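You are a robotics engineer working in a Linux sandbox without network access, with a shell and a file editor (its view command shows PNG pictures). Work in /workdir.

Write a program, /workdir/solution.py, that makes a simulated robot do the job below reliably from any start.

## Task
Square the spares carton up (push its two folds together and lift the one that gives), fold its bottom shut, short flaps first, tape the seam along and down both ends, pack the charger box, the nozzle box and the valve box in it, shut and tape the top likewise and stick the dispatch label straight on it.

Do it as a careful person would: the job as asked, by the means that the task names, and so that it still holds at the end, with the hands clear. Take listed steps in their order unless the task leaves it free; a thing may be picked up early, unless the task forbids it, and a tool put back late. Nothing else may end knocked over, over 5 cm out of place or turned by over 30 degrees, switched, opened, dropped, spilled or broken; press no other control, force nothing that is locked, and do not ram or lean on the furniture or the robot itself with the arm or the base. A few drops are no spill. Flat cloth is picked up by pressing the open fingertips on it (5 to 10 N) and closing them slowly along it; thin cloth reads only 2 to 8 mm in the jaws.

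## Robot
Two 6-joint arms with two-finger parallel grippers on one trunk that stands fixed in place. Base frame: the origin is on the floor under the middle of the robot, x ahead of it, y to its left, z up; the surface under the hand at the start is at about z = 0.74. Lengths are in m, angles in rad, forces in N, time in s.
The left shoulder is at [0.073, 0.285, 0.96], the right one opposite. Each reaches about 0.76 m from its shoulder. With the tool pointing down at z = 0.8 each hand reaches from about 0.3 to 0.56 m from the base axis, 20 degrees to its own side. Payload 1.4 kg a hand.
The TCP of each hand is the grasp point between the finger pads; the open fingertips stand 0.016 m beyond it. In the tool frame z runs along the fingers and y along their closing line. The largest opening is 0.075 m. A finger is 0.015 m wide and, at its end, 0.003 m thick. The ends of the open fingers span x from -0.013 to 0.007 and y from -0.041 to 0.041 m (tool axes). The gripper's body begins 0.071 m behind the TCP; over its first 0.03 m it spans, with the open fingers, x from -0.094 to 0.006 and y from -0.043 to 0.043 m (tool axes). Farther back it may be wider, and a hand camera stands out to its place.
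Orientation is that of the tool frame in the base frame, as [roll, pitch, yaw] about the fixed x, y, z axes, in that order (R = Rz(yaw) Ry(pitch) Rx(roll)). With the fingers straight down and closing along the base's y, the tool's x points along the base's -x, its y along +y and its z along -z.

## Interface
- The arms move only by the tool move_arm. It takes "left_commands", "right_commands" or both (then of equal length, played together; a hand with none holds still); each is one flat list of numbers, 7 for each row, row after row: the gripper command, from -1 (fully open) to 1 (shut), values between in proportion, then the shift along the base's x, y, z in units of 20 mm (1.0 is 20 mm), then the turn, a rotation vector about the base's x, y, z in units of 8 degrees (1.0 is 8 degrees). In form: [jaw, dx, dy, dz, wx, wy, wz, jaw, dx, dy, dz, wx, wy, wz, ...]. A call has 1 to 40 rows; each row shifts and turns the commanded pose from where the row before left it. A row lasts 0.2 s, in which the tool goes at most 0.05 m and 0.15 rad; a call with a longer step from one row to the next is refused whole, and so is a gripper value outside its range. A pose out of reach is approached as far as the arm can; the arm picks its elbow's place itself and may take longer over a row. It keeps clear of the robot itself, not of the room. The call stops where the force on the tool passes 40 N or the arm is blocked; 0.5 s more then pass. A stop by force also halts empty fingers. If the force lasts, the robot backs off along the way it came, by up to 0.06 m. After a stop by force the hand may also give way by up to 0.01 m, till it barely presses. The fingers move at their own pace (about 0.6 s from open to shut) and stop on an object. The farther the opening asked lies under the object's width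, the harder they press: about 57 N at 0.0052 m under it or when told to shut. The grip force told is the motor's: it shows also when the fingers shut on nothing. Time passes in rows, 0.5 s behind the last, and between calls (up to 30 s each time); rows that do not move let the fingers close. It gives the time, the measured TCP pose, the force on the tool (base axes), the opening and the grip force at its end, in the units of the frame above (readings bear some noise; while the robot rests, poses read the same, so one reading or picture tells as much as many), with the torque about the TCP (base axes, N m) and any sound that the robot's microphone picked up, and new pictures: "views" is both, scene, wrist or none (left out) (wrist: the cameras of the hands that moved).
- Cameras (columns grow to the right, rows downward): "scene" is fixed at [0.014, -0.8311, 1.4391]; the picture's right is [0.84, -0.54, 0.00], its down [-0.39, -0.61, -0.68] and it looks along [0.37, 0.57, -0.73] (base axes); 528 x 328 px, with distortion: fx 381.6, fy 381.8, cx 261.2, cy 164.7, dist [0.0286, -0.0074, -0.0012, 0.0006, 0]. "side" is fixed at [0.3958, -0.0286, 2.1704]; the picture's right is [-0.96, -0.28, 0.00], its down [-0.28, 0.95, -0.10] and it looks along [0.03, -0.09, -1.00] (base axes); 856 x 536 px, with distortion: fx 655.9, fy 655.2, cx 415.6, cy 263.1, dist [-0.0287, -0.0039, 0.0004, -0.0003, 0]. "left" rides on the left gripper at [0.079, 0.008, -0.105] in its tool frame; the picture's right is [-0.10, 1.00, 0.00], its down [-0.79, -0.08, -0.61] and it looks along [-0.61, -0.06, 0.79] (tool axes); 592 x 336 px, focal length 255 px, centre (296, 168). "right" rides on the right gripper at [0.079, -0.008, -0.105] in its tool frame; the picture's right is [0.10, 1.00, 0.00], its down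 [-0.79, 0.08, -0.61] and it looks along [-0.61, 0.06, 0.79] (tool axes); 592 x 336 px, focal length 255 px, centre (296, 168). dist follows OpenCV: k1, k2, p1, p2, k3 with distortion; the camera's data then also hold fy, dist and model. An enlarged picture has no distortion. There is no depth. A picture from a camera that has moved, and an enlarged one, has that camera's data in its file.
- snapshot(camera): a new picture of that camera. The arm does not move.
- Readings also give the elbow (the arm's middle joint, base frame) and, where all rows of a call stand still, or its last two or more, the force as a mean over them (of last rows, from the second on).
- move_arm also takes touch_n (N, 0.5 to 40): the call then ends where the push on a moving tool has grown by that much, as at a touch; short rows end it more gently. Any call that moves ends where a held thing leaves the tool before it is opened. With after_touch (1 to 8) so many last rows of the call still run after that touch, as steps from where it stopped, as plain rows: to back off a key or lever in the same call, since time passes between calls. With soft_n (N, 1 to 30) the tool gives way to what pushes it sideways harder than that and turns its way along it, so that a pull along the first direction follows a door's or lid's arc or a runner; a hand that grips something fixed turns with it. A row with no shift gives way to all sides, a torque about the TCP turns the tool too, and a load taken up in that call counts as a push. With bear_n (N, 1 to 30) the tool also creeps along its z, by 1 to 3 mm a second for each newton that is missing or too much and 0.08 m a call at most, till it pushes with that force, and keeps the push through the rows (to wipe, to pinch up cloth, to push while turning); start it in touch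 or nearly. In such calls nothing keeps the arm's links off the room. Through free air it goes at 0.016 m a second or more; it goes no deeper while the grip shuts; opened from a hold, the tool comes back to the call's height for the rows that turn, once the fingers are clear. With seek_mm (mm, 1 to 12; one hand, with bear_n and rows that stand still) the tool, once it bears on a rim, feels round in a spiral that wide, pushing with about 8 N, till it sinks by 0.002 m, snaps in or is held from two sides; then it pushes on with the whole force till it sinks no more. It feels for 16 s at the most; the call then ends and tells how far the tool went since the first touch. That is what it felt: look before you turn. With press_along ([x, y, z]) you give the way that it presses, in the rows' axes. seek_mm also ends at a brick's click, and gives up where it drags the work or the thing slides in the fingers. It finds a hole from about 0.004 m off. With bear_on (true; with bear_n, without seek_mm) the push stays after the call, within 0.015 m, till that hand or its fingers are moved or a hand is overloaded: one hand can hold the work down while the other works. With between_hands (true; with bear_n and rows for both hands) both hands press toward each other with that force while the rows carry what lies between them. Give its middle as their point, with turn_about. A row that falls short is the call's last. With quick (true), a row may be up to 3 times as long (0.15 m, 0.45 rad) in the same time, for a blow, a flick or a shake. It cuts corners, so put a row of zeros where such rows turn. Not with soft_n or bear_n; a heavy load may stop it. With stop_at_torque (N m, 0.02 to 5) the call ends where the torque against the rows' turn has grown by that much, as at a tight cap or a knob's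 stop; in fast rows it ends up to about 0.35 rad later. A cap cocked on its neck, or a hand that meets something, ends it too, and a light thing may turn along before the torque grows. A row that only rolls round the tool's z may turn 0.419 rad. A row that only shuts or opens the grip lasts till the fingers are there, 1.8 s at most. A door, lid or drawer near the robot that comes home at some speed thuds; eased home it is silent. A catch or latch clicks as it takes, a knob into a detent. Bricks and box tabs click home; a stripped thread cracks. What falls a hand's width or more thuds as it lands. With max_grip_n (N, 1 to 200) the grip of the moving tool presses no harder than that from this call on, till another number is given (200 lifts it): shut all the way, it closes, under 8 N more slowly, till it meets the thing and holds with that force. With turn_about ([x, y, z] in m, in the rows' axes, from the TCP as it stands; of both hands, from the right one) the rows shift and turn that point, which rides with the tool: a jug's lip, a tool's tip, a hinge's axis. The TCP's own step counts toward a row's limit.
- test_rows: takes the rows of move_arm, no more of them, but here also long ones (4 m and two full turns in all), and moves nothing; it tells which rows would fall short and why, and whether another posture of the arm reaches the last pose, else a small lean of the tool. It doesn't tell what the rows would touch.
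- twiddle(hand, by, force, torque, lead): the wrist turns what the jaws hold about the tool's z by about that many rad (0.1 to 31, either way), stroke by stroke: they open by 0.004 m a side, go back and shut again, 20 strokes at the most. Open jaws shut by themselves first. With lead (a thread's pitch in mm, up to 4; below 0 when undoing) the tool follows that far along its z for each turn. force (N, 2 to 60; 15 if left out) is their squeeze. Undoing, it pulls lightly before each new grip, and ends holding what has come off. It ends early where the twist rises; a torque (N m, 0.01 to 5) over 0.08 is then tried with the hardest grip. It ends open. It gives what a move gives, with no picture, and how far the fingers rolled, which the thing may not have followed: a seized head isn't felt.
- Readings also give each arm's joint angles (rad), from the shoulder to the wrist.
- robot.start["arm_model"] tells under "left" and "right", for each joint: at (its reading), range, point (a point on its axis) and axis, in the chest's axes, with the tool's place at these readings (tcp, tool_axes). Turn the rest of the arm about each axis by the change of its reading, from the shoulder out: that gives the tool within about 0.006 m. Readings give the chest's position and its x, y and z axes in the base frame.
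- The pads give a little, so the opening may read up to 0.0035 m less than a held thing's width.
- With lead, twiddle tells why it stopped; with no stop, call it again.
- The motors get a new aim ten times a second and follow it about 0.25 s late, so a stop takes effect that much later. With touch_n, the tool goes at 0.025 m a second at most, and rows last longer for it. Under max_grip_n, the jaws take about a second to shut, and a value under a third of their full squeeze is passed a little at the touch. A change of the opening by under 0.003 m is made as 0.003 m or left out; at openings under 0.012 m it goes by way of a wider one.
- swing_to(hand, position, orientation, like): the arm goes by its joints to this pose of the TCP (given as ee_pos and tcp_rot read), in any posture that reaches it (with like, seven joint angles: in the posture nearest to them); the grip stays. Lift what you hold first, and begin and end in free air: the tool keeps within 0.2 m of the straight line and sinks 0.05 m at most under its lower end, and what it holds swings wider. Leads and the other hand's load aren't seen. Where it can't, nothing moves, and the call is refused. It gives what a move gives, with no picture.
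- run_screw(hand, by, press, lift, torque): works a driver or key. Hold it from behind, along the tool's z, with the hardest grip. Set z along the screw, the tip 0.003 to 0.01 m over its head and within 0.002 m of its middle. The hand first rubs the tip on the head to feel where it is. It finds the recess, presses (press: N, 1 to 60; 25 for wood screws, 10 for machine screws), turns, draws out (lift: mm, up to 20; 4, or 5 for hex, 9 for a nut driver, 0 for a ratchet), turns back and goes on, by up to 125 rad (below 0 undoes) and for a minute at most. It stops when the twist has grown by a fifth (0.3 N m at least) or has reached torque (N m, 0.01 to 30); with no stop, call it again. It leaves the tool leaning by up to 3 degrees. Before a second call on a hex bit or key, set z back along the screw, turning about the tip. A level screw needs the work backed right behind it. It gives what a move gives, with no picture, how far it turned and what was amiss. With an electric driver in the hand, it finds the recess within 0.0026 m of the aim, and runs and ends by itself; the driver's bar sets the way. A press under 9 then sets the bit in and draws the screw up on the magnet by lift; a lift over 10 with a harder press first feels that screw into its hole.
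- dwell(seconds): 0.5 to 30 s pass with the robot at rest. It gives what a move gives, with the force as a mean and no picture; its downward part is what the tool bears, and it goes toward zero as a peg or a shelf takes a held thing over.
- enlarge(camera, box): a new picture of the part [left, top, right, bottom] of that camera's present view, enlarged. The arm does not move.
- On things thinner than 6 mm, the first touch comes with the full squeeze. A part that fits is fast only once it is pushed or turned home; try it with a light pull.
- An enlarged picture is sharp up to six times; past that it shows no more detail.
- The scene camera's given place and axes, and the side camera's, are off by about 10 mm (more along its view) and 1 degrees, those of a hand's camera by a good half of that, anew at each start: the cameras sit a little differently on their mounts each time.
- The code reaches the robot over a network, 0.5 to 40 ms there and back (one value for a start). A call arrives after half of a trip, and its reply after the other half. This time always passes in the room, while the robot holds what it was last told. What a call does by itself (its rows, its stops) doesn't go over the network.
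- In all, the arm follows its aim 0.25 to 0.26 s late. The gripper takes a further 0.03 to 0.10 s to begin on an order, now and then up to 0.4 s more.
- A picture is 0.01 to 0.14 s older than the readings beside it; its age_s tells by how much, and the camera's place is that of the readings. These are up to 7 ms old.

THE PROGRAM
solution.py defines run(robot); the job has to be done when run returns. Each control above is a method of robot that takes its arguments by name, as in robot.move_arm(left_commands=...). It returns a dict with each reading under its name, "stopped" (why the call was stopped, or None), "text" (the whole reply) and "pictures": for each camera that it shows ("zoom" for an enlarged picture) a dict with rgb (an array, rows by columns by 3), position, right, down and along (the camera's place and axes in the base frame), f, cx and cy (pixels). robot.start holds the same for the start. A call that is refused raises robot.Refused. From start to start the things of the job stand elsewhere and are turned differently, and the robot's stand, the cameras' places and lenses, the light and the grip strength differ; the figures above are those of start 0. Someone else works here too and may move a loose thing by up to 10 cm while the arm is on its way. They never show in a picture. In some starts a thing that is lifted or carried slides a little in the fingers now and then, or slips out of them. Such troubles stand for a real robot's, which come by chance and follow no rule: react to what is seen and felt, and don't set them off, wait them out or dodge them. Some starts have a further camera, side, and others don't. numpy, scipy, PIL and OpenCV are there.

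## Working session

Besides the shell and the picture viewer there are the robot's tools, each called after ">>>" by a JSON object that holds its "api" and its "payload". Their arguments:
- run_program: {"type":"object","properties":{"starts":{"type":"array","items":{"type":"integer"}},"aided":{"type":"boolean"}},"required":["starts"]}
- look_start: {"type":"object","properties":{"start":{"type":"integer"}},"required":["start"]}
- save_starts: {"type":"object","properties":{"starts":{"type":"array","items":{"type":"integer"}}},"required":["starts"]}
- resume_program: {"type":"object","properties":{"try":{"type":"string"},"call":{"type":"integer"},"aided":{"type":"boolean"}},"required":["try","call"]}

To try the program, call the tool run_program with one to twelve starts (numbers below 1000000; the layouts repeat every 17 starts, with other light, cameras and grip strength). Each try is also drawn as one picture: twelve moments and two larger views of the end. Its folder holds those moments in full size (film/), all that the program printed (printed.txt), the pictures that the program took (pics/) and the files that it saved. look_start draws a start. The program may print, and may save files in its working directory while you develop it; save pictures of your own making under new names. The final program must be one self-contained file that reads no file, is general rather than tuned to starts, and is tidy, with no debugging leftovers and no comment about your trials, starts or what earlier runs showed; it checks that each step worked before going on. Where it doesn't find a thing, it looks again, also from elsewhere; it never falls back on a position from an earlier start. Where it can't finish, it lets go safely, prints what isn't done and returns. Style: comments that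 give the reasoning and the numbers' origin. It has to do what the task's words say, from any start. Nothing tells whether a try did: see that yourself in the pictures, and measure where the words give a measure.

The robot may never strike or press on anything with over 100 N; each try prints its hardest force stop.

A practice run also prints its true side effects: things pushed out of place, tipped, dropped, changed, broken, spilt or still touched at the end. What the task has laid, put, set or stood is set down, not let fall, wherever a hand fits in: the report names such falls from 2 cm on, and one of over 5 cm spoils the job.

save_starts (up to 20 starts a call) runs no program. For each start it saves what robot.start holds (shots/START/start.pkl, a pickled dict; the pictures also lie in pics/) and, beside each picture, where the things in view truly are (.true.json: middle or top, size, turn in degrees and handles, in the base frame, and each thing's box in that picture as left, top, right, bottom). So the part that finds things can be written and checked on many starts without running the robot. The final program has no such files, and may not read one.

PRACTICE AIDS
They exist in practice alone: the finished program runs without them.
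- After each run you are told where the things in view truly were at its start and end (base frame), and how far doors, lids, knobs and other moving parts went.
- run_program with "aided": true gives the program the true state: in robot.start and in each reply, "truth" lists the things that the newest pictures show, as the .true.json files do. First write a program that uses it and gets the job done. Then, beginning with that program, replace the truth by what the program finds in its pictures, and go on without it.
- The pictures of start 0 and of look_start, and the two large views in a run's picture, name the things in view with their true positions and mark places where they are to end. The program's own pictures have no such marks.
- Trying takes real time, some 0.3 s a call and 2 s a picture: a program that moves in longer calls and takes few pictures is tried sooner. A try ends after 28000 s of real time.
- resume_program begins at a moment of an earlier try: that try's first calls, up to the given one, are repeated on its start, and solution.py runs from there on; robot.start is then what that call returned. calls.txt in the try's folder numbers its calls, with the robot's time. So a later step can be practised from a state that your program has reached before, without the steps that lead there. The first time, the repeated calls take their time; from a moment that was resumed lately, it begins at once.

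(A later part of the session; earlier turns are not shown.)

```bash
cd /workdir && cat src/e_look.py
```

```text
# ---------------------------------------------------------------------------------------------
# Keeping track of the bench
# ---------------------------------------------------------------------------------------------

PARKED = vec(-0.3, -1.0, 2.2, 1.3, 1.57, 0)     # drawn back over its own mount, out of the fixed cameras' way
BODY = [Block((-0.04, 0, 1.1), np.eye(3), (0.16, 0.16, 0.9)), Block((0.055, 0, 0.87), np.eye(3), (0.23, 0.91, 0.05))]   # pole and plate
# Till the bench has been seen, the arms stay above anything low on it, and off its far part where tall things stand.
UNSEEN = [Block((0.5, 0, TABLE), np.eye(3), (0.6, 2, 0.2)), Block((0.9, 0, 0.8), np.eye(3), (0.72, 2, 0.6))]
NEAR_SPREAD = dict(x=0.02, y=0.02, yaw=8)
LOOSE = ("gun", *BOXES)


class Bench:
    """The robot, its cameras, and where everything is believed to be."""

    def __init__(self, robot):
        self.rig = Rig(robot)
        self.arms = self.rig.arms
        pictures = robot.start["pictures"]
        self.errors = {name: self.arms[name].error if name in HANDS else np.zeros(6) for name in pictures}
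        self.first = {name: View(name, picture, self.arms, self.errors) for name, picture in pictures.items()}
        self.things, self.unseen, self.table_edge = {}, UNSEEN, None
        self.packed, self.taped = [], 0     # the boxes in the carton, and how many seams are taped
        self.taken = None                   # what a hand has taken up: its name, the hand, where it lay, and the pick
        self.maybe = []                     # other values that the carton may have, should the present step go wrong
        self.gun_home = self.gun_left = None
        self.label = None                   # the left hand's grasp on the label while it has it
        self.stuck, self.rubbed = 0, False  # on which side of the seam the label lies, and whether it is rubbed down

    def other(self, hand):
        return self.arms[HANDS[hand == "left"]]

    def blocks(self, *without):
        return BODY + self.unseen + [b for name, values in self.things.items() if name not in without for b in obstacle(name, values)]

    def travel(self, hand, goal, *without, **options):
        self.rig.travel(hand, goal, self.blocks(*without), **options)

    def park(self, *hands):
        for hand in hands:
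            if norm(self.arms[hand].aim - PARKED) > 0.1:
                self.travel(hand, PARKED)

    def room(self, points, *without):
        """The least gap from each set of points to the things on the bench."""
        spheres = np.concatenate([points, 0 * points[..., :1]], -1)
        return np.min([block.gap(spheres).min(-1) for block in self.blocks(*without)], axis=0)

    def eases(self, hand, ways, *without, touched=(), beside=None):
        """How well a hand can take each of these waypoints: 1 with 0.3 rad and 15 mm to spare, below 0 not at all.
        Its fingertips may touch the blocks in touched; the other hand takes the waypoints in beside meanwhile."""
        arm, other = self.arms[hand], self.other(hand)
        q, spare = map(np.array, zip(*map(arm.joints, ways)))
        strain = vec(*[norm(arm.give(posture) @ way.push) if way.push.any() else 0 for posture, way in zip(q, ways)])
        ease = np.minimum(arm.ease(q, spare) / 0.3, 1 - (strain - 0.7 * STRAIN) / STRAIN * 1.5)
        if ease.max() < -0.3:
            return ease - 3
        gap = self.rig.clearance(hand, q, self.blocks(*without), ways[0].jaw, touched)
        if beside:
            gap = np.minimum(gap, sphere_gap(arm.bulk(ways), other.bulk(beside)) - 0.015)       # both arms stray
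        return np.minimum(np.minimum(ease, gap / 0.015), 1) - 3 * (ease < -0.3)

    def comfort(self, *arguments, **options):
        return self.eases(*arguments, **options).min()

    def plan_turns(self, hand, path, options, cartons, beside=None):
        """Tool axes for each waypoint of path(axes), from the options [(cost, axes)], so that the hand has room beside
        the carton (as it is at each waypoint) and turns little. Gives them, and the least ease on the way."""
        costs, axes = map(np.array, zip(*options))
        paths = [path([R] * len(cartons)) for R in axes]
        apart = np.arccos(np.clip((np.einsum("aij,bij->ab", axes, axes) - 1) / 2, -1, 1))
        total, eases, before = np.zeros(len(axes)), [], []
        for i, carton in enumerate(cartons):
            eases.append(self.eases(hand, [p[i] for p in paths], "carton", touched=carton.blocks(), beside=beside and beside[i] and [beside[i]]))
            through = total + 0.5 * apart + 3 * apart ** 2
            before.append(through.argmin(1))
            total = through.min(1) + costs + (1 - eases[-1]) ** 2
        chosen = [total.argmin()]
        for links in before[:0:-1]:
            chosen.insert(0, links[chosen[0]])
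        return axes[chosen], min(ease[i] for ease, i in zip(eases, chosen))

    @staticmethod
    def choose(score, options):
        """Of the options (each with its cost first), the one that scores best after its cost, and its score."""
        best, best_score, best_net = None, -np.inf, -np.inf
        for cost, *option in sorted(options, key=lambda o: o[0]):
            if 1 - cost <= best_net:
                break
            value = score(*option)
            if value - cost > best_net:
                best, best_score, best_net = option, value, value - cost
        return best, best_score

    def snap(self, hand):
        """A picture from a hand's camera. It is older than its readings, so the arm has to be at rest."""
        for _ in range(3):
            before = self.arms[hand].q
            picture = self.rig.call("snapshot", camera=hand)["pictures"][hand]
            if np.abs(self.arms[hand].q - before).max() < 0.002:
                break
            self.rig.call("dwell", seconds=0.5)
        return View(hand, picture, self.arms, self.errors)

    def zooms(self, point, radius):
        """Enlarged pictures round a point, from each fixed camera that has it in view."""
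        views = []
        for name, view in self.first.items():
            uv = view.project(point)
            if name not in HANDS and ((uv > 0) & (uv < view.size)).all():
                half = min(view.f * radius / norm(point - view.place) / view.size[1], 0.5) * view.size
                uv = np.clip(uv, half, view.size - half)
                reply = self.rig.call("enlarge", camera=name, box=[int(v) for v in (*(uv - half), *(uv + half))])
                views.append(View(name, reply["pictures"]["zoom"], self.arms, self.errors))
        return views

    def vantages(self, hand, target, distances, heights=(45, 60, 78)):
        """Free postures in which the hand's camera has the target in the upper part of its picture, above the fingers."""
        arm, camera = self.arms[hand], self.first[hand]
        postures = []
        for distance in distances:
            for height in heights:
                for around in range(0, 360, 20):
                    sight = heading(around) * cos(height) - Z * sin(height)
                    for roll in range(-90, 91, 30):
                        R = frame(sight, heading(around - 90)) @ turn(Z, roll) @ turn(X, -8) @ camera.axes.T
                        q, spare = arm.joints(Way(target - sight * distance - R @ camera.place, R))
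                        if arm.ease(q, spare) > 0.1 and abs(q[0]) < 1.5:
                            postures.append(q)
        postures = np.reshape(postures, (-1, 6))
        postures = postures[self.rig.clearance(hand, postures, self.blocks()) > 0.035]
        if not len(postures):
            raise Trouble(f"the {hand} hand finds no place to look from")
        return postures

    def look(self, hand, target, distance=0.3, count=1, heights=(45, 60, 78), side=np.zeros(3)):
        """Pictures of the target from count places: the handiest one (on this side), and then others well apart from it."""
        arm = self.arms[hand]
        postures = self.vantages(hand, target, (distance, distance * 1.25), heights)
        p, R, _ = arm.true(postures)
        sights = unit(target - p - R @ self.first[hand].place)
        views, cost = [], 8 * np.maximum(sights @ side, -0.6)
        for _ in range(count):
            best = np.argmin(cost + norm(postures - arm.aim))
            self.travel(hand, postures[best])
            views.append(self.snap(hand))
            cost += 8 * np.maximum(0, 0.6 - norm(sights - sights[best]))
        return views

    def find_flat(self, views):
        """The flat carton: a tan rectangle whose upper layer has its slots 35 mm from the middle, toward the left fold."""
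        size = (LENGTH + WIDTH, LONG_WALL + 2 * FLAP)
        score, x, y, yaw = rectangles(views, "card", TABLE + 0.008, size, 0.03, wanted=1)[0]
        return flat_carton(x, y, yaw) if score > 0.35 else None

    def slots_first(self, views, values):
        """The flat carton's values, turned by half a turn if its slots lie on the other side."""
        carton, dark = Carton(values), []
        for along in (-0.035, 0.035):
            points = carton.centre + Z * 0.006 + np.outer(np.r_[-0.12:-0.06:8j, 0.06:0.12:8j], carton.w) + carton.u * along
            lines = points[:, None] + np.linspace(-0.012, 0.012, 25)[:, None] * carton.u
            shades = np.vstack([sample(np.float32(v.rgb[..., 0]), v.project(lines[v.sees(points)])) for v in views])
            dark.append(np.mean(1 - shades.min(1) / (np.median(shades, axis=1) + 1)))
        return dict(values, yaw=wrap(values["yaw"] + 180 * (dark[1] > dark[0])))

    def calibrate(self):
        """Find the errors of both arms and all cameras, with the flat carton as the target."""
        self.park(*HANDS)
        middle = vec(0.45, -0.2, TABLE)
        views = self.zooms(middle, 1.0)
        carton = self.find_flat(views) or self.find_flat(views + self.look("right", middle, 0.4, 3))
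        if not carton:
            raise Trouble("the flat carton was not found")
        middle = Carton(carton).centre
        self.park(*HANDS)
        views = self.zooms(middle, 0.3)
        for hand in HANDS[::-1]:
            # Twelve postures as unlike as can be show each joint's error to about 2 mm at the fingers.
            postures = self.vantages(hand, middle, (0.28, 0.36, 0.44), (38, 50, 65, 80))
            chosen = [postures[np.argmin(norm(postures - self.arms[hand].aim))]]
            while len(chosen) < 12:
                chosen.append(postures[np.argmax(np.min([norm((postures - q) * vec(2, 1.5, 1, 1, 1, 0.7)) for q in chosen], 0))])
            while chosen:
                self.travel(hand, chosen.pop(np.argmin(norm(chosen - self.arms[hand].aim))))
                views.append(self.snap(hand))
            self.park(hand)
        spread = dict(x=0.03, y=0.03, yaw=6, **{v.camera: ERROR_SPREAD if v.camera in HANDS else FIXED_SPREAD for v in views})
        for reaches in ((0.05, 0.04, 0.025, 0.012), (0.05, 0.025, 0.012, 0.006, 0.004, 0.003)):
            carton = fit(views, carton_model, dict(carton, **{name: 0 * e for name, e in self.errors.items()}), spread, reaches)
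            support, carton = carton.support, self.slots_first(views, flat_carton(carton["x"], carton["y"], carton["yaw"]))
        return (carton, views) if support > 0.7 else (None, views)

    def candidates(self, name, views):
        """Rough places at which a thing may be, from maps of its paint."""
        if name == "leaflet":
            return [search(views[::4], leaflet_model, dict(x=0.8, y=-0.2, yaw=0), 0.22, 35, 0.02)]
        if name == "gun":
            found = rectangles(views, "red", TABLE + 0.038, (0.126, 0.028), wanted=2)
            return [dict(zip("xy", vec(x, y, 0) - frame(-Z, heading(a)) @ HANDLE.centre), yaw=a)
                    for _, x, y, yaw in found for a in (yaw, yaw + 180)]
        if name == "feeder":
            found = rectangles(views, "white", TABLE + FEEDER[2], LABEL, wanted=4)
            return [dict(x=x, y=y, yaw=a) for _, x, y, yaw in found for a in (yaw, yaw + 180)]
        size, paint = BOXES[name]
        found = rectangles(views, paint, TABLE + size[2], size[:2], allowed=self.clear_of(name), wanted=4)
        return [dict(name=name, x=x, y=y, yaw=a) for _, x, y, yaw in found for a in (yaw, yaw + 90)]

    def clear_of(self, name):
        """The cells of the map that lie over the table and under no other thing."""
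        points = np.dstack([PLAN, np.full(PLAN.shape[:2], TABLE + 0.07), np.zeros(PLAN.shape[:2])])
        gaps = [b.gap(points) for other in ("leaflet", "feeder", "gun") if other != name and other in self.things
                for b in obstacle(other, self.things[other])]
        return (np.min(gaps + [PLAN[..., 0] - self.table_edge], 0) > 0.015)

    def find(self, name, views):
        """Find a thing anywhere in these views; None if nothing fits well."""
        for view in views:
            view.screens = BODY
        fits = [fit(views, MODELS[name], guess, NEAR_SPREAD) for guess in self.candidates(name, views)]
        best = max(fits, key=Fit.merit)
        return best if best.support > 0.35 and best.count > 25 else None

    def refit(self, name, views, *variants, **spread):
        """Bring a thing's values up to date, from the last ones or variants of them. If it was moved, it is sought 13 cm round.
        Gives whether it was found."""
        model, spread = MODELS[name], dict(NEAR_SPREAD, **spread)
        guesses = [dict(self.things[name], **variant) for variant in variants or [{}]]
        for view in views:
            view.screens = self.blocks(name)
        best = max((fit(views, model, guess, spread) for guess in guesses), key=Fit.merit)
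        if best.support < 0.6 and best.seen > 20:
            best = max([best] + [fit(views, model, search(views, model, guess, 0.13, 40), spread) for guess in guesses], key=Fit.merit)
        if name == "carton" and not best["lying"]:
            best = fit(views, model, self.read_flaps(views, best), dict(spread, shear=5 * (not best["sealed"])))
        if best.support > (0.3 if best.count > 100 else 0.4) and best.count > 20:
            self.things[name] = best
        return self.things[name] is best

    def read_flaps(self, views, values):
        """The carton's values with its upper flaps' angles measured by their free edges, which show even against other card."""
        angles = np.arange(-70, 126, 1.5)
        for name in FLAPS[::-1]:
            carton = Carton(values)
            _, along, _, length, _ = carton.wall(name)
            hinge, out, normal = carton.flap(name, angles[:, None])
            score, edge = -np.abs(angles - values[name]) / 12, out * (FLAP - 0.001)
            for view in views:
                screens, view.screens = view.screens, view.screens + carton.blocks(name)
                for side in (-1, 1):
                    ends = [hinge + normal * side * BOARD / 2 + along * s * (length / 2 - 0.002) for s in (-1, 1)]
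                    score += view.contrast(ends[0] + edge, ends[1] + edge) + 0.3 * sum(view.contrast(end + 0.3 * edge, end + edge) for end in ends)
                # Where a flap would show against the table or the room, the paint has to be card.
                face = hinge + (out * FLAP * 0.85)[:, None] + np.linspace(-0.45, 0.45, 16)[:, None] * along * length
                score -= (view.sees(face) * (1 - sample(view.paint("card"), view.project(face)))).sum(1)
                view.screens = screens
            if score.max() > 10:        # a flap that is hidden keeps its last value
                values = dict(values, **{name: angles[score.argmax()]})
        return values

    def centre(self, name):
        return np.mean([block.centre for block in obstacle(name, self.things[name])], axis=0)

    def glance(self, target, *hands):
        """A last look before a touch, from where the hands are: has somebody moved the target or a thing near it?
        Small changes of the target are taken over."""
        views = [self.snap(hand) for hand in hands] + self.zooms(self.centre(target), 0.3)
        near = [name for name in self.things if name in LOOSE and norm(self.centre(name) - self.centre(target)) < 0.45]
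        for name in dict.fromkeys([target] + near):
            before = self.things[name]
            if not self.refit(name, views) and name == target:
                raise Trouble(f"the {name} is not where it was")
            after, self.things[name] = self.things[name], self.things[name] if name == target else before
            shift = np.hypot(after["x"] - before["x"], after["y"] - before["y"])
            if shift > 0.015 or abs(after["yaw"] - before["yaw"]) > 12 if name == target else shift > 0.03 and after.count > 50:
                self.things[name] = after
                raise Trouble(f"the {name} was moved")

    def see_held(self, hand, grasp, parts):
        """Measure how a thing sits in the jaws: it can slide along them and turn about their closing line. Gives the grasp as it is."""
        def model(values):
            origin, axes = held(values)
            return parts(p + R @ origin, R @ axes)

        arm = self.arms[hand]
        views = [self.snap(hand)] + self.zooms(arm.here().p, 0.2)
        if not arm.holds():
            raise Trouble(f"the {hand} hand has lost its hold")
        p, R, _ = arm.true()
        for view in views:
            view.screens = self.blocks()
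        spread = dict(slid=vec(0.015, 0.001, 0.008), turned=vec(0.02, 0.15, 0.02))
        best = max((fit(views, model, dict(grasp, slid=grasp["slid"] + X * d), spread) for d in (0, 0.02, 0.04, -0.02)), key=Fit.merit)
        self.note_gun(best, views, hand)
        return best if best.support > 0.35 else grasp

    def refresh(self, *names):
        """Look for these things anew, each with the hand on its side."""
        for hand in HANDS:
            own = [name for name in names if (name == "gun") == (hand == "right")]
            for count in (2, 3):
                if own:
                    middle = np.mean([self.centre(name) for name in own], axis=0)
                    views = self.look(hand, middle, 0.32, count) + self.zooms(middle, 0.3)
                    own = [name for name in own if not self.refit(name, views)]
            for name in own:
                self.things[name] = self.find(name, views) or self.things[name]

    def survey(self):
        """Calibrate, then find the table's edge and everything on the table."""
        for _ in range(3):      # a poor fit means that the carton was moved meanwhile
            carton, views = self.calibrate()
            if carton:
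                break
        else:
            raise Trouble("the cameras could not be calibrated")
        self.things["carton"] = carton
        for view in views:
            view.maps.pop("robot", None)
        middle = Carton(carton).centre
        views = views[::2] + self.zooms(middle, 1.0)
        covered = (plan_view(views, "table", TABLE)[0] + plan_view(views, "card", TABLE)[0])[:, np.abs(PLAN[0, :, 1] - middle[1]) < 0.45]
        self.table_edge = PLAN[np.argmax(np.median(covered, axis=1) > 0.6), 0, 0]
        for hand, names, spots in (("right", ("leaflet", "gun"), [(0.45, -0.6), (0.65, -0.3)]),
                                   ("left", ("feeder", *BOXES), [(0.35, 0.12), (0.55, 0.15)])):
            for count in (1, 3):
                missing = [name for name in names if name not in self.things]
                if missing:
                    views += [v for spot in spots for v in self.look(hand, vec(*spot, TABLE), 0.36, count)]
                for name in missing:
                    found = self.find(name, views)
                    if found:
                        self.things[name] = found
            self.park(hand)
        missing = [name for name in MODELS if name not in self.things]
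        if missing:
            raise Trouble("not found: " + ", ".join(missing))
        self.unseen = []
```

```bash
cd /workdir && cat src/f_square.py src/z_job.py
```

```text
# ---------------------------------------------------------------------------------------------
# Squaring the carton up
# ---------------------------------------------------------------------------------------------

WORK_YAW = -62          # with the seam at this bearing, the right arm can take the gun over both ends


class Squarer(Bench):
    """Pushes the carton about, opens it into a tube and stands that on end."""

    @property
    def carton(self):
        return Carton(self.things["carton"])

    def spot(self):
        """Where both arms work best: 0.4 m out and 0.2 m to the right, if the table's edge and the leaflet allow."""
        front = leaflet_front(self.things["leaflet"]).corners()[:, 0].min()
        return max(min(0.40, front - 0.17), self.table_edge + 0.12), -0.20

    def see_carton(self, *variants, hands=HANDS, **spread):
        """Fit the carton anew from all cameras; these hands go where they see it well, and if need be both do."""
        middle = self.carton.centre
        for hands, count in ((hands, 1), (HANDS, 3)):
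            views = [view for hand in hands for view in self.look(hand, middle, 0.36, count)]
            if self.refit("carton", views + [self.snap(hand) for hand in HANDS if hand not in hands] + self.zooms(middle, 0.3), *variants, **spread):
                self.maybe = []
                return
        raise Trouble("the carton is not as it should be")

    def pushes(self, goal):
        """Straight pushes on the carton's outline [(start, direction, length)], those first that bring it nearest to goal.

        It slides as a plate whose friction acts 0.14 m from its middle; the fingertip holds within 30 degrees of square."""
        carton, arm_of_friction = self.carton, 0.14
        flat = carton.shear < 10
        half = vec(LENGTH / 2 + WIDTH / 2 * flat + BOARD, LONG_WALL / 2 + FLAP if carton.lying else WIDTH / 2 + BOARD, 0)
        sides = [(side, np.cross(Z, side)) for side in (X, Y, -X, -Y) if flat or not carton.lying or side[0]]
        # On a lying tube only the walls between the flaps are firm.
        reach = half * 0.8 if flat or not carton.lying else vec(0, LONG_WALL / 3, 0)
        starts, inward, ways = map(np.array, zip(*[(side * half + s * along * reach, -side, -turn(Z, carton.yaw + slant) @ side)
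                                                   for side, along in sides for s in np.linspace(-1, 1, 7) for slant in (-25, 0, 25)]))
        rim = np.vstack([side * half + np.linspace(-1, 1, 9)[:, None] * np.cross(Z, side) * half for side in (X, Y, -X, -Y)])
        place, yaw = np.tile(vec(*carton.centre[:2], TABLE + 0.02), (len(ways), 1)), np.full(len(ways), np.radians(carton.yaw))
        allowed = min(0.012, self.room(place[0] + rim @ turn(Z, carton.yaw).T, "carton") - 0.002)
        found, alive = [], np.ones(len(ways), bool)

        def off():
            return np.hypot(norm(place[:, :2] - vec(goal["x"], goal["y"])), 0.2 * np.radians(wrap(np.degrees(yaw) - goal["yaw"])))

        before = off()
        for step in range(1, 15):
            axes = spin(Z, yaw)
            lever = np.cross(Z, (axes @ starts[..., None])[..., 0])
            force = ways - lever * ((lever * ways).sum(1) / (arm_of_friction ** 2 + norm(lever) ** 2))[:, None]
            place, yaw = place + 0.01 * force, yaw + 0.01 * (lever * force).sum(1) / arm_of_friction ** 2
            alive &= (unit(force) * (axes @ inward[..., None])[..., 0]).sum(1) > cos(30)
            alive &= self.room(place[:, None] + rim @ np.swapaxes(axes, 1, 2), "carton") > allowed
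            alive &= place[:, 0] > min(self.table_edge + 0.11, carton.centre[0])
            after = off()
            found += [(after[i], i, 0.01 * step) for i in np.flatnonzero(alive & (after < before - 0.006))]
        height = TABLE if flat else carton.centre[2] - 0.03
        best = {i: length for _, i, length in sorted(found, reverse=True)}
        order = dict.fromkeys(i for _, i, _ in sorted(found))
        return [(vec(*carton.centre[:2], height) + turn(Z, carton.yaw) @ starts[i], ways[i], best[i]) for i in order]

    def shove(self, goal):
        """One push with a fingertip toward the goal; False if there is none that helps."""
        carton = self.carton

        def ways(R):
            before, end = tip_at(start - 0.022 * direction, R, 0), tip_at(start + (length - 0.004) * direction, R, 0, 1.5 * direction)
            return [before.back(0.05), before.shifted(Z * 0.006), before, end, end.shifted(-0.02 * direction).back(0.04)]

        def score(hand, R):
            # A finger that leans into its way digs into the table, as friction swings it down.
            arm = self.arms[hand]
            give = arm.give(arm.joints(ways(R)[2])[0])[2]
            return min(self.comfort(hand, ways(R)[:3], "carton", touched=carton.blocks()), self.comfort(hand, ways(R)[3:], "carton"),
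                       1 if start[2] > TABLE else 1.2 - give @ direction / give[2])

        for start, direction, length in self.pushes(goal)[:40]:
            options = [(tilt / 150 + abs(off) / 400 + abs(roll) / 400, hand, pointing(bearing(start - arm.mount) + off, tilt, roll))
                       for hand, arm in self.arms.items() for tilt in (0, 20, 45) for off in (-50, 0, 50) for roll in (-60, 0, 60)]
            (hand, R), ease = self.choose(score, options)
            if ease > 0.3 and (start - 0.022 * direction)[0] > self.table_edge + 0.01:
                break
        else:
            return False
        self.park(self.other(hand).name)
        self.travel(hand, ways(R)[0])
        self.rig.move(speed=0.08, **{hand: ways(R)[1]})
        self.rig.trim(hand)
        self.rig.move(speed=0.05, **{hand: ways(R)[2:]})
        moved = carton.centre + direction * length * 0.7
        self.see_carton({}, dict(x=moved[0], y=moved[1]), hands=[hand])
        return True

    def clear_gun(self):
        """Get the tape gun out of the carton's way; gives whether it was moved."""
        raise NotImplementedError

    def bring(self, yaw, ease):
        """Push the carton to a place near the work spot, till ease(carton) says that the next step has room."""
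        def score(goal):
            return min(ease(goal), self.room(goal.points(), "carton") / 0.02)

        if ease(self.carton) < 0.4:
            x, y = self.spot()
            places = [((abs(dx - 0.04) + abs(dy + 0.04)) * 2 + abs(twist) / 100, self.carton.but(x=x + dx, y=y + dy, yaw=yaw + twist))
                      for dx in (0.02, 0.04, 0.06) for dy in (0.04, 0, -0.04, -0.08, -0.12, -0.16) for twist in (-12, 0, 12)]
            (goal,), best = self.choose(score, places)
            if best < 0.7 and self.clear_gun():
                (goal,), best = self.choose(score, places)
            self.note("bring", goal.centre, goal.yaw, best, truth=False)
            for _ in range(12):
                if not self.shove(goal.values) or ease(self.carton) > 0.4:
                    break
        if ease(self.carton) < -0.2:
            raise Trouble("the carton could not be pushed to a place with room")

    @staticmethod
    def squeeze(carton, steps, slide, lean, left_ahead, right_ahead):
        """Waypoints of both hands' shut fingertips at the two folds, for steps of (shear, force, share of the slide).

        The left one leans toward its fold and is pressed on the table as a stop. The right one stands upright
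        and takes its fold up along the arc. Once the tube is well open, both slide it to the right. Then the right
        finger leans over its fold and bears down on it, so that friction on the table can take the left one's place."""
        u, w = carton.u, carton.w
        fold = vec(*carton.centre[:2], TABLE) - u * ((LENGTH + WIDTH * cos(carton.shear)) / 2 + 0.006)
        upright, left, right = frame(-Z, -w), [], []
        for shear, force, share in steps:
            shear = max(shear, carton.shear * (share == 0))
            at, wall, anchored, over = fold + u * slide * share, u * cos(shear) + Z * sin(shear), shear < 62, ramp(shear, 100, 30)
            R = turn(w, -lean - (45 - lean) * share) @ turn(u, left_ahead) @ upright
            left.append(tip_at(at - u * (0.005 + 0.008 * (force == 0)) + wall * 0.028 * (not anchored), R, 0, u * force - Z * (2 + 0.6 * force) * (anchored and force > 0)))
            # The fold rides 8 to 20 mm up the finger's outer face, which flares by 15 degrees.
            face = turn(w, -15 - 20 * over) @ np.column_stack([u, Z])
            tip = WIDTH * wall + face @ vec(0.004, -min(0.008 + 0.00012 * shear, 0.02, WIDTH * sin(shear) - 0.003))
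            R = turn(w, -20 * over) @ turn(u, right_ahead + 0.2 * min(shear, 90)) @ upright
            right.append(tip_at(at + u * (LENGTH + 0.002 + 0.024 * (force == 0)) + tip, R, 0, -u * force - Z * 5 * over * (force > 0)))
        return left, right

    def plan_squeeze(self, carton):
        """The slide and the hands' leans that suit this place best, and how well they do."""
        steps = [(0, 0, 0), (30, 1, 0), (65, 1, 0), (65, 1, 0.5), (65, 1, 1), (110, 1, 1)]

        def tube(slide, shear):
            x, y, _ = carton.centre + carton.u * (slide + WIDTH / 2 * (cos(shear) - cos(carton.shear)))
            return carton.but(x=x, y=y, shear=shear)

        def ways(*plan):
            return [[path[0].shifted(Z * 0.04)] + path for path in self.squeeze(carton, steps, *plan)]

        # The slide makes room for the tube to lean out over its left fold, and brings it to the work spot.
        room = {slide: self.room(tube(slide, 140).points(), "carton") / 0.02 for slide in np.arange(0, 0.15, 0.02)}
        options = [(abs(tube(slide, 85).centre[1] - self.spot()[1]) * 3 + (35 - lean) / 60 + abs(ahead - 10) / 200, slide, lean, ahead)
                   for slide in room for lean in (35, 25, 15) for ahead in (10, 25, 40)]
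        left, left_ease = self.choose(lambda s, *o: min(room[s], self.comfort("left", ways(s, *o, 0)[0], "carton")), options)
        right, right_ease = self.choose(lambda a: min(self.comfort("right", ways(*left, a)[1], "carton", beside=ways(*left, a)[0]),
                                                      self.comfort("right", self.squeeze(carton, [(142, 1, 1)], *left, a)[1], "carton")),
                                        [(abs(ahead - 10) / 200, ahead) for ahead in (-20, -5, 10, 25, 40)])
        return min(left_ease, right_ease), left + right, tube(left[0], 85)

    def square(self):
        """Push the folds together, lift the right one, and bend the tube past square so that it stays open."""
        def both(carton):
            ease, _, tube = self.plan_squeeze(carton)
            return min(ease, self.plan_rearing(tube)[0] - 0.2) if ease > 0 else ease

        self.bring(-85, both)
        carton, rig, left = self.carton, self.rig, self.arms["left"]
        ease, plan, tube = self.plan_squeeze(carton)
        self.note("plan", np.array(plan), ease)

        def go(*steps, share=0, hands=HANDS, **options):
            ways = self.squeeze(carton, [(*step, share) for step in steps], *plan)
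            rig.move(**{hand: way for hand, way in zip(HANDS, ways) if hand in hands}, **options)
            self.note(steps[-1], span())

        def span():
            return norm(left.tip() - self.arms["right"].tip())

        def starts(height):
            return {hand: way.shifted(Z * height) for hand, (way,) in zip(HANDS, self.squeeze(carton, [(0, 0, 0)], *plan))}

        self.park(*HANDS)
        for hand, way in starts(0.04).items():
            self.travel(hand, way)
        self.glance("carton", *HANDS)
        carton = self.carton
        self.maybe = [dict(values, shear=shear) for values in (carton.values, tube.values) for shear in (2.2, 30, 60, 85)]
        rig.move(speed=0.06, **starts(0.005))
        rig.trim(*HANDS)
        go((0, 2), (0, 5), speed=0.03)
        if left.miss()[2] > 0.006:
            raise Trouble("the left fingertip did not get down to the table")
        if carton.shear < 12:
            go((15, 12), speed=0.03, wait=0.4)
            flat = span()
            # The creases give at 15 to 20 N. The soft wrists bear that only briefly, so it comes as a short push.
            for force in (26, 29, 32):
                go((15, 15), (15, force), (15, force), (18, 15), (24, 14), (30, 12), rate=60, wait=0.4)
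                if span() < flat - 0.006:
                    break
                go((15, 12), speed=0.04)
            # With the fold up by 30 degrees, the fingertips are about 12 mm nearer to each other.
            if not 0.006 < flat - span() < 0.03:
                raise Trouble("the fold did not give")
        go((45, 8), (58, 5), (65, 4), speed=0.05)
        go((65, 4), (78, 3.5), (90, 3), (100, 2.5), (110, 2), share=1, speed=0.06)
        rig.move(left=[left.here().back(0.05), left.here().back(0.1).shifted(Z * 0.02 - carton.u * 0.03)])
        self.note("left off")
        self.park("left")
        # A crease keeps about 0.6 of the farthest bend.
        go((120, 1), (130, 0.7), (142, 0.5), share=1, hands=["right"], speed=0.05, wait=2)
        go((125, 0.1), (110, 0.1), (95, 0.1), (80, 0), share=1, hands=["right"], speed=0.07)
        rig.move(right=self.arms["right"].here().shifted(Z * 0.04 + carton.u * 0.03))
        self.things["carton"] = tube.values
        self.see_carton({}, dict(shear=60), dict(shear=30), shear=15)
        if self.carton.shear < 70:
            raise Trouble("the tube did not stay open")

    @staticmethod
    def rearing(carton, goal, along, slant, lead):
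        """The left hand's waypoints for taking the tube by its upper flap and rolling it onto its far end at goal:
        two that bring the open fingers round the flap, and those from the grip to the set-down.

        The fingers lie slanted on the flap, so that the roll is mostly one of the wrist. To keep the hand above the
        robot's plate, the flap is first bent up by lead degrees. Past 45 degrees the tube's foot would dig into the table
        if it were dragged, so the tube is carried clear, sagging on the crease, then set down and tipped upright."""
        tool = frame(vec(sin(slant), 0, -cos(slant)), -vec(cos(slant), 0, sin(slant)))
        foot = -vec(0, WIDTH / 2 + BOARD, carton.foot)
        first, last = (c.centre + c.axes @ foot for c in (carton, goal))
        sag = 9 + lead / 4

        def way(angle, lift, bend, jaw=0):
            share = min(angle / 75, 1)
            hinge, out, _ = carton.flap("far", -bend)
            grip = (hinge + out * (FLAP - 0.019) + carton.u * along - first) @ carton.axes
            level = turn(Z, carton.yaw + share * wrap(goal.yaw - carton.yaw))
            return Way(first + share * (last - first) + Z * lift + level @ turn(X, 90 - angle) @ grip, level @ turn(X, 90 - angle - bend) @ tool, jaw)

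        around = Way(way(0, 0, 0).p, way(0, 0, lead).R, 0.05)
        return [around.shifted(0.04 * turn(carton.u, -lead / 2) @ -carton.w), around, way(0, 0, lead, 0.03)] \
            + [way(angle, 0.035 * min(angle / 45, 1), np.interp(angle, (0, 50), (lead, sag))) for angle in range(15, 76, 10)] \
            + [way(75, 0, sag), way(83, 0, sag / 2), way(90, 0, 0)]

    def plan_rearing(self, carton):
        """The place to stand the tube at and the grip that suit it best, and how well they do."""
        x, y = self.spot()
        goals = [(abs(dx) * 4 + abs(dy) * 4 + abs(twist) / 50, carton.but(x=x + dx, y=y + dy, yaw=WORK_YAW + twist, lying=False))
                 for dx in (-0.02, 0, 0.02, 0.04) for dy in (-0.06, -0.03, 0) for twist in (-10, 0)]
        (goal,), _ = self.choose(lambda goal: min(1, self.room(goal.points(), "carton") / 0.03), goals)

        grips = [(abs(along + 0.04) * 3 + abs(slant - 58) / 100 + lead / 100, along, slant, lead)
                 for along in (-0.04, -0.07) for slant in (45, 58, 70) for lead in (12, 25, 38)]
        grip, ease = self.choose(lambda *grip: self.comfort("left", self.rearing(carton, goal, *grip), "carton"), grips)
        return ease, goal, grip

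    def stand_up(self):
        """Stand the open tube on its far end."""
        self.bring(-80, lambda carton: self.plan_rearing(carton)[0])
        rig, left = self.rig, self.arms["left"]
        ease, goal, grip = self.plan_rearing(self.carton)
        self.note("plan", np.array(grip), ease, goal.centre)
        self.park("right")
        self.travel("left", self.rearing(self.carton, goal, *grip)[0])
        self.glance("carton", "left")
        ways = self.rearing(self.carton, goal, *grip)
        self.maybe = [self.carton.values, goal.values, dict(self.carton.values, x=goal.values["x"], y=goal.values["y"], yaw=goal.yaw)]
        rig.move(speed=0.06, left=ways[:3])
        rig.grip("left", 0)
        if not left.holds():
            raise Trouble("the flap was missed")
        rig.move(speed=0.08, swivel=23, left=ways[3:-3])
        self.note("up", left.width)
        rig.move(speed=0.05, left=ways[-3:])
        self.things["carton"] = goal.values
        rig.grip("left", 0.045)
        rig.move(speed=0.08, left=left.here().back(0.06).shifted(Z * 0.02))
        self.see_carton(shear=10)


# ---------------------------------------------------------------------------------------------
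# The job
# ---------------------------------------------------------------------------------------------

class Job(Labeller):
    """Takes the steps in their order, and picks up again after a mishap."""

    def get_clear(self):
        """Both hands draw back, the right one first as the left may be steadying the carton. What is still carried is put back;
        what has slipped out is sought under the hand."""
        self.rig.call("dwell", seconds=1.5)     # fingers that have lost their hold shut meanwhile
        name, hand, values, pick = self.taken or [None] * 4
        if name and not (self.arms[hand].weight and self.arms[hand].holds()):
            arm = self.arms[hand]
            x, y, _ = arm.here().p + arm.here().R @ arm.weight_at
            self.things[name], self.taken = dict(values, x=x, y=y), None
            arm.let_go()
        for arm in list(self.arms.values())[::-1]:
            with suppress(Trouble):
                if arm.holds() and not arm.weight:
                    self.rig.grip(arm.name, min(arm.width + 0.035, OPEN))
                self.rig.move(speed=0.06, **{arm.name: arm.here().back(0.03).shifted(Z * 0.025)})
        for arm in list(self.arms.values()) * 2:
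            with suppress(Trouble):
                if not arm.weight:
                    self.park(arm.name)
        if self.taken:
            self.return_gun() if name == "gun" else self.put_box(hand, values, *pick[1:])
            self.park(hand)

    def take_stock(self):
        """See how things stand after a mishap."""
        self.see_carton({}, *self.maybe, shear=10 * (not self.carton.sealed))
        for name in BOXES:
            if name in self.things and self.carton.sealed and not self.carton.lying and norm((self.centre(name) - self.carton.centre)[:2]) < 0.16:
                self.check_in(name)
        self.refresh(*[name for name in LOOSE if name in self.things])
        self.keep_home()

    def next_step(self):
        """What is to be done now, as things stand: the step and its arguments."""
        if self.unseen:
            return self.survey,
        carton = self.carton
        if carton.lying:
            return self.square if carton.shear < 70 else self.stand_up,
        if self.taped == 1 and not carton.sealed:
            return self.lay_down,
        if self.taped == 1 and len(self.packed) < len(BOXES):
            return self.pack_box, next(name for name in BOXES if name not in self.packed)
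        if self.taped < 2:
            return self.seal if min(carton.values[name] for name in LONGS) > 42 else self.shut,
        if not self.stuck:
            return self.stick_label if self.label else self.take_label,
        return None if self.rubbed else (self.rub_again,)

    def work(self, next_step):
        """Take steps till none is left. One that has been begun seven times will not work out any more."""
        begun = Counter()
        while step := next_step():
            key = step[0].__name__, *step[1:], self.taped
            begun[key] += 1
            if begun[key] > 6:
                return
            try:
                step[0](*step[1:])
                self.note("DONE", *key, truth=False)
            except Trouble as trouble:
                print(f"{key[0]}: {trouble}; looking again")
                for recovery in (self.get_clear, self.take_stock)[:1 if self.unseen else 2]:
                    with suppress(Trouble):
                        recovery()

    def finish(self):
        """Check the label, put the gun straight and draw both hands back; gives what is not done."""
        angle = None
        with suppress(Trouble):
            angle = self.label_angle() if self.stuck else None
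        self.gun_tidy = not self.gun_home
        self.work(lambda: None if self.gun_tidy else (self.tidy_gun,))
        for hand in HANDS * 2:
            with suppress(Trouble):
                self.park(hand)
        done = {"square the carton up": "carton" in self.things and self.carton.shear > 70, "shut and tape its bottom": self.taped > 0,
                **{"pack the " + name: name in self.packed for name in BOXES}, "shut and tape its top": self.taped > 1,
                "stick the label on straight": self.rubbed and angle is not None and abs(angle) < 5, "put the tape gun back": self.gun_tidy}
        return [what for what, is_done in done.items() if not is_done]


def run(robot):
    job = Job(robot)
    job.work(job.next_step)
    left_over = job.finish()
    print("Not done: " + "; ".join(left_over) if left_over else "The carton is packed, taped and labelled.")
```

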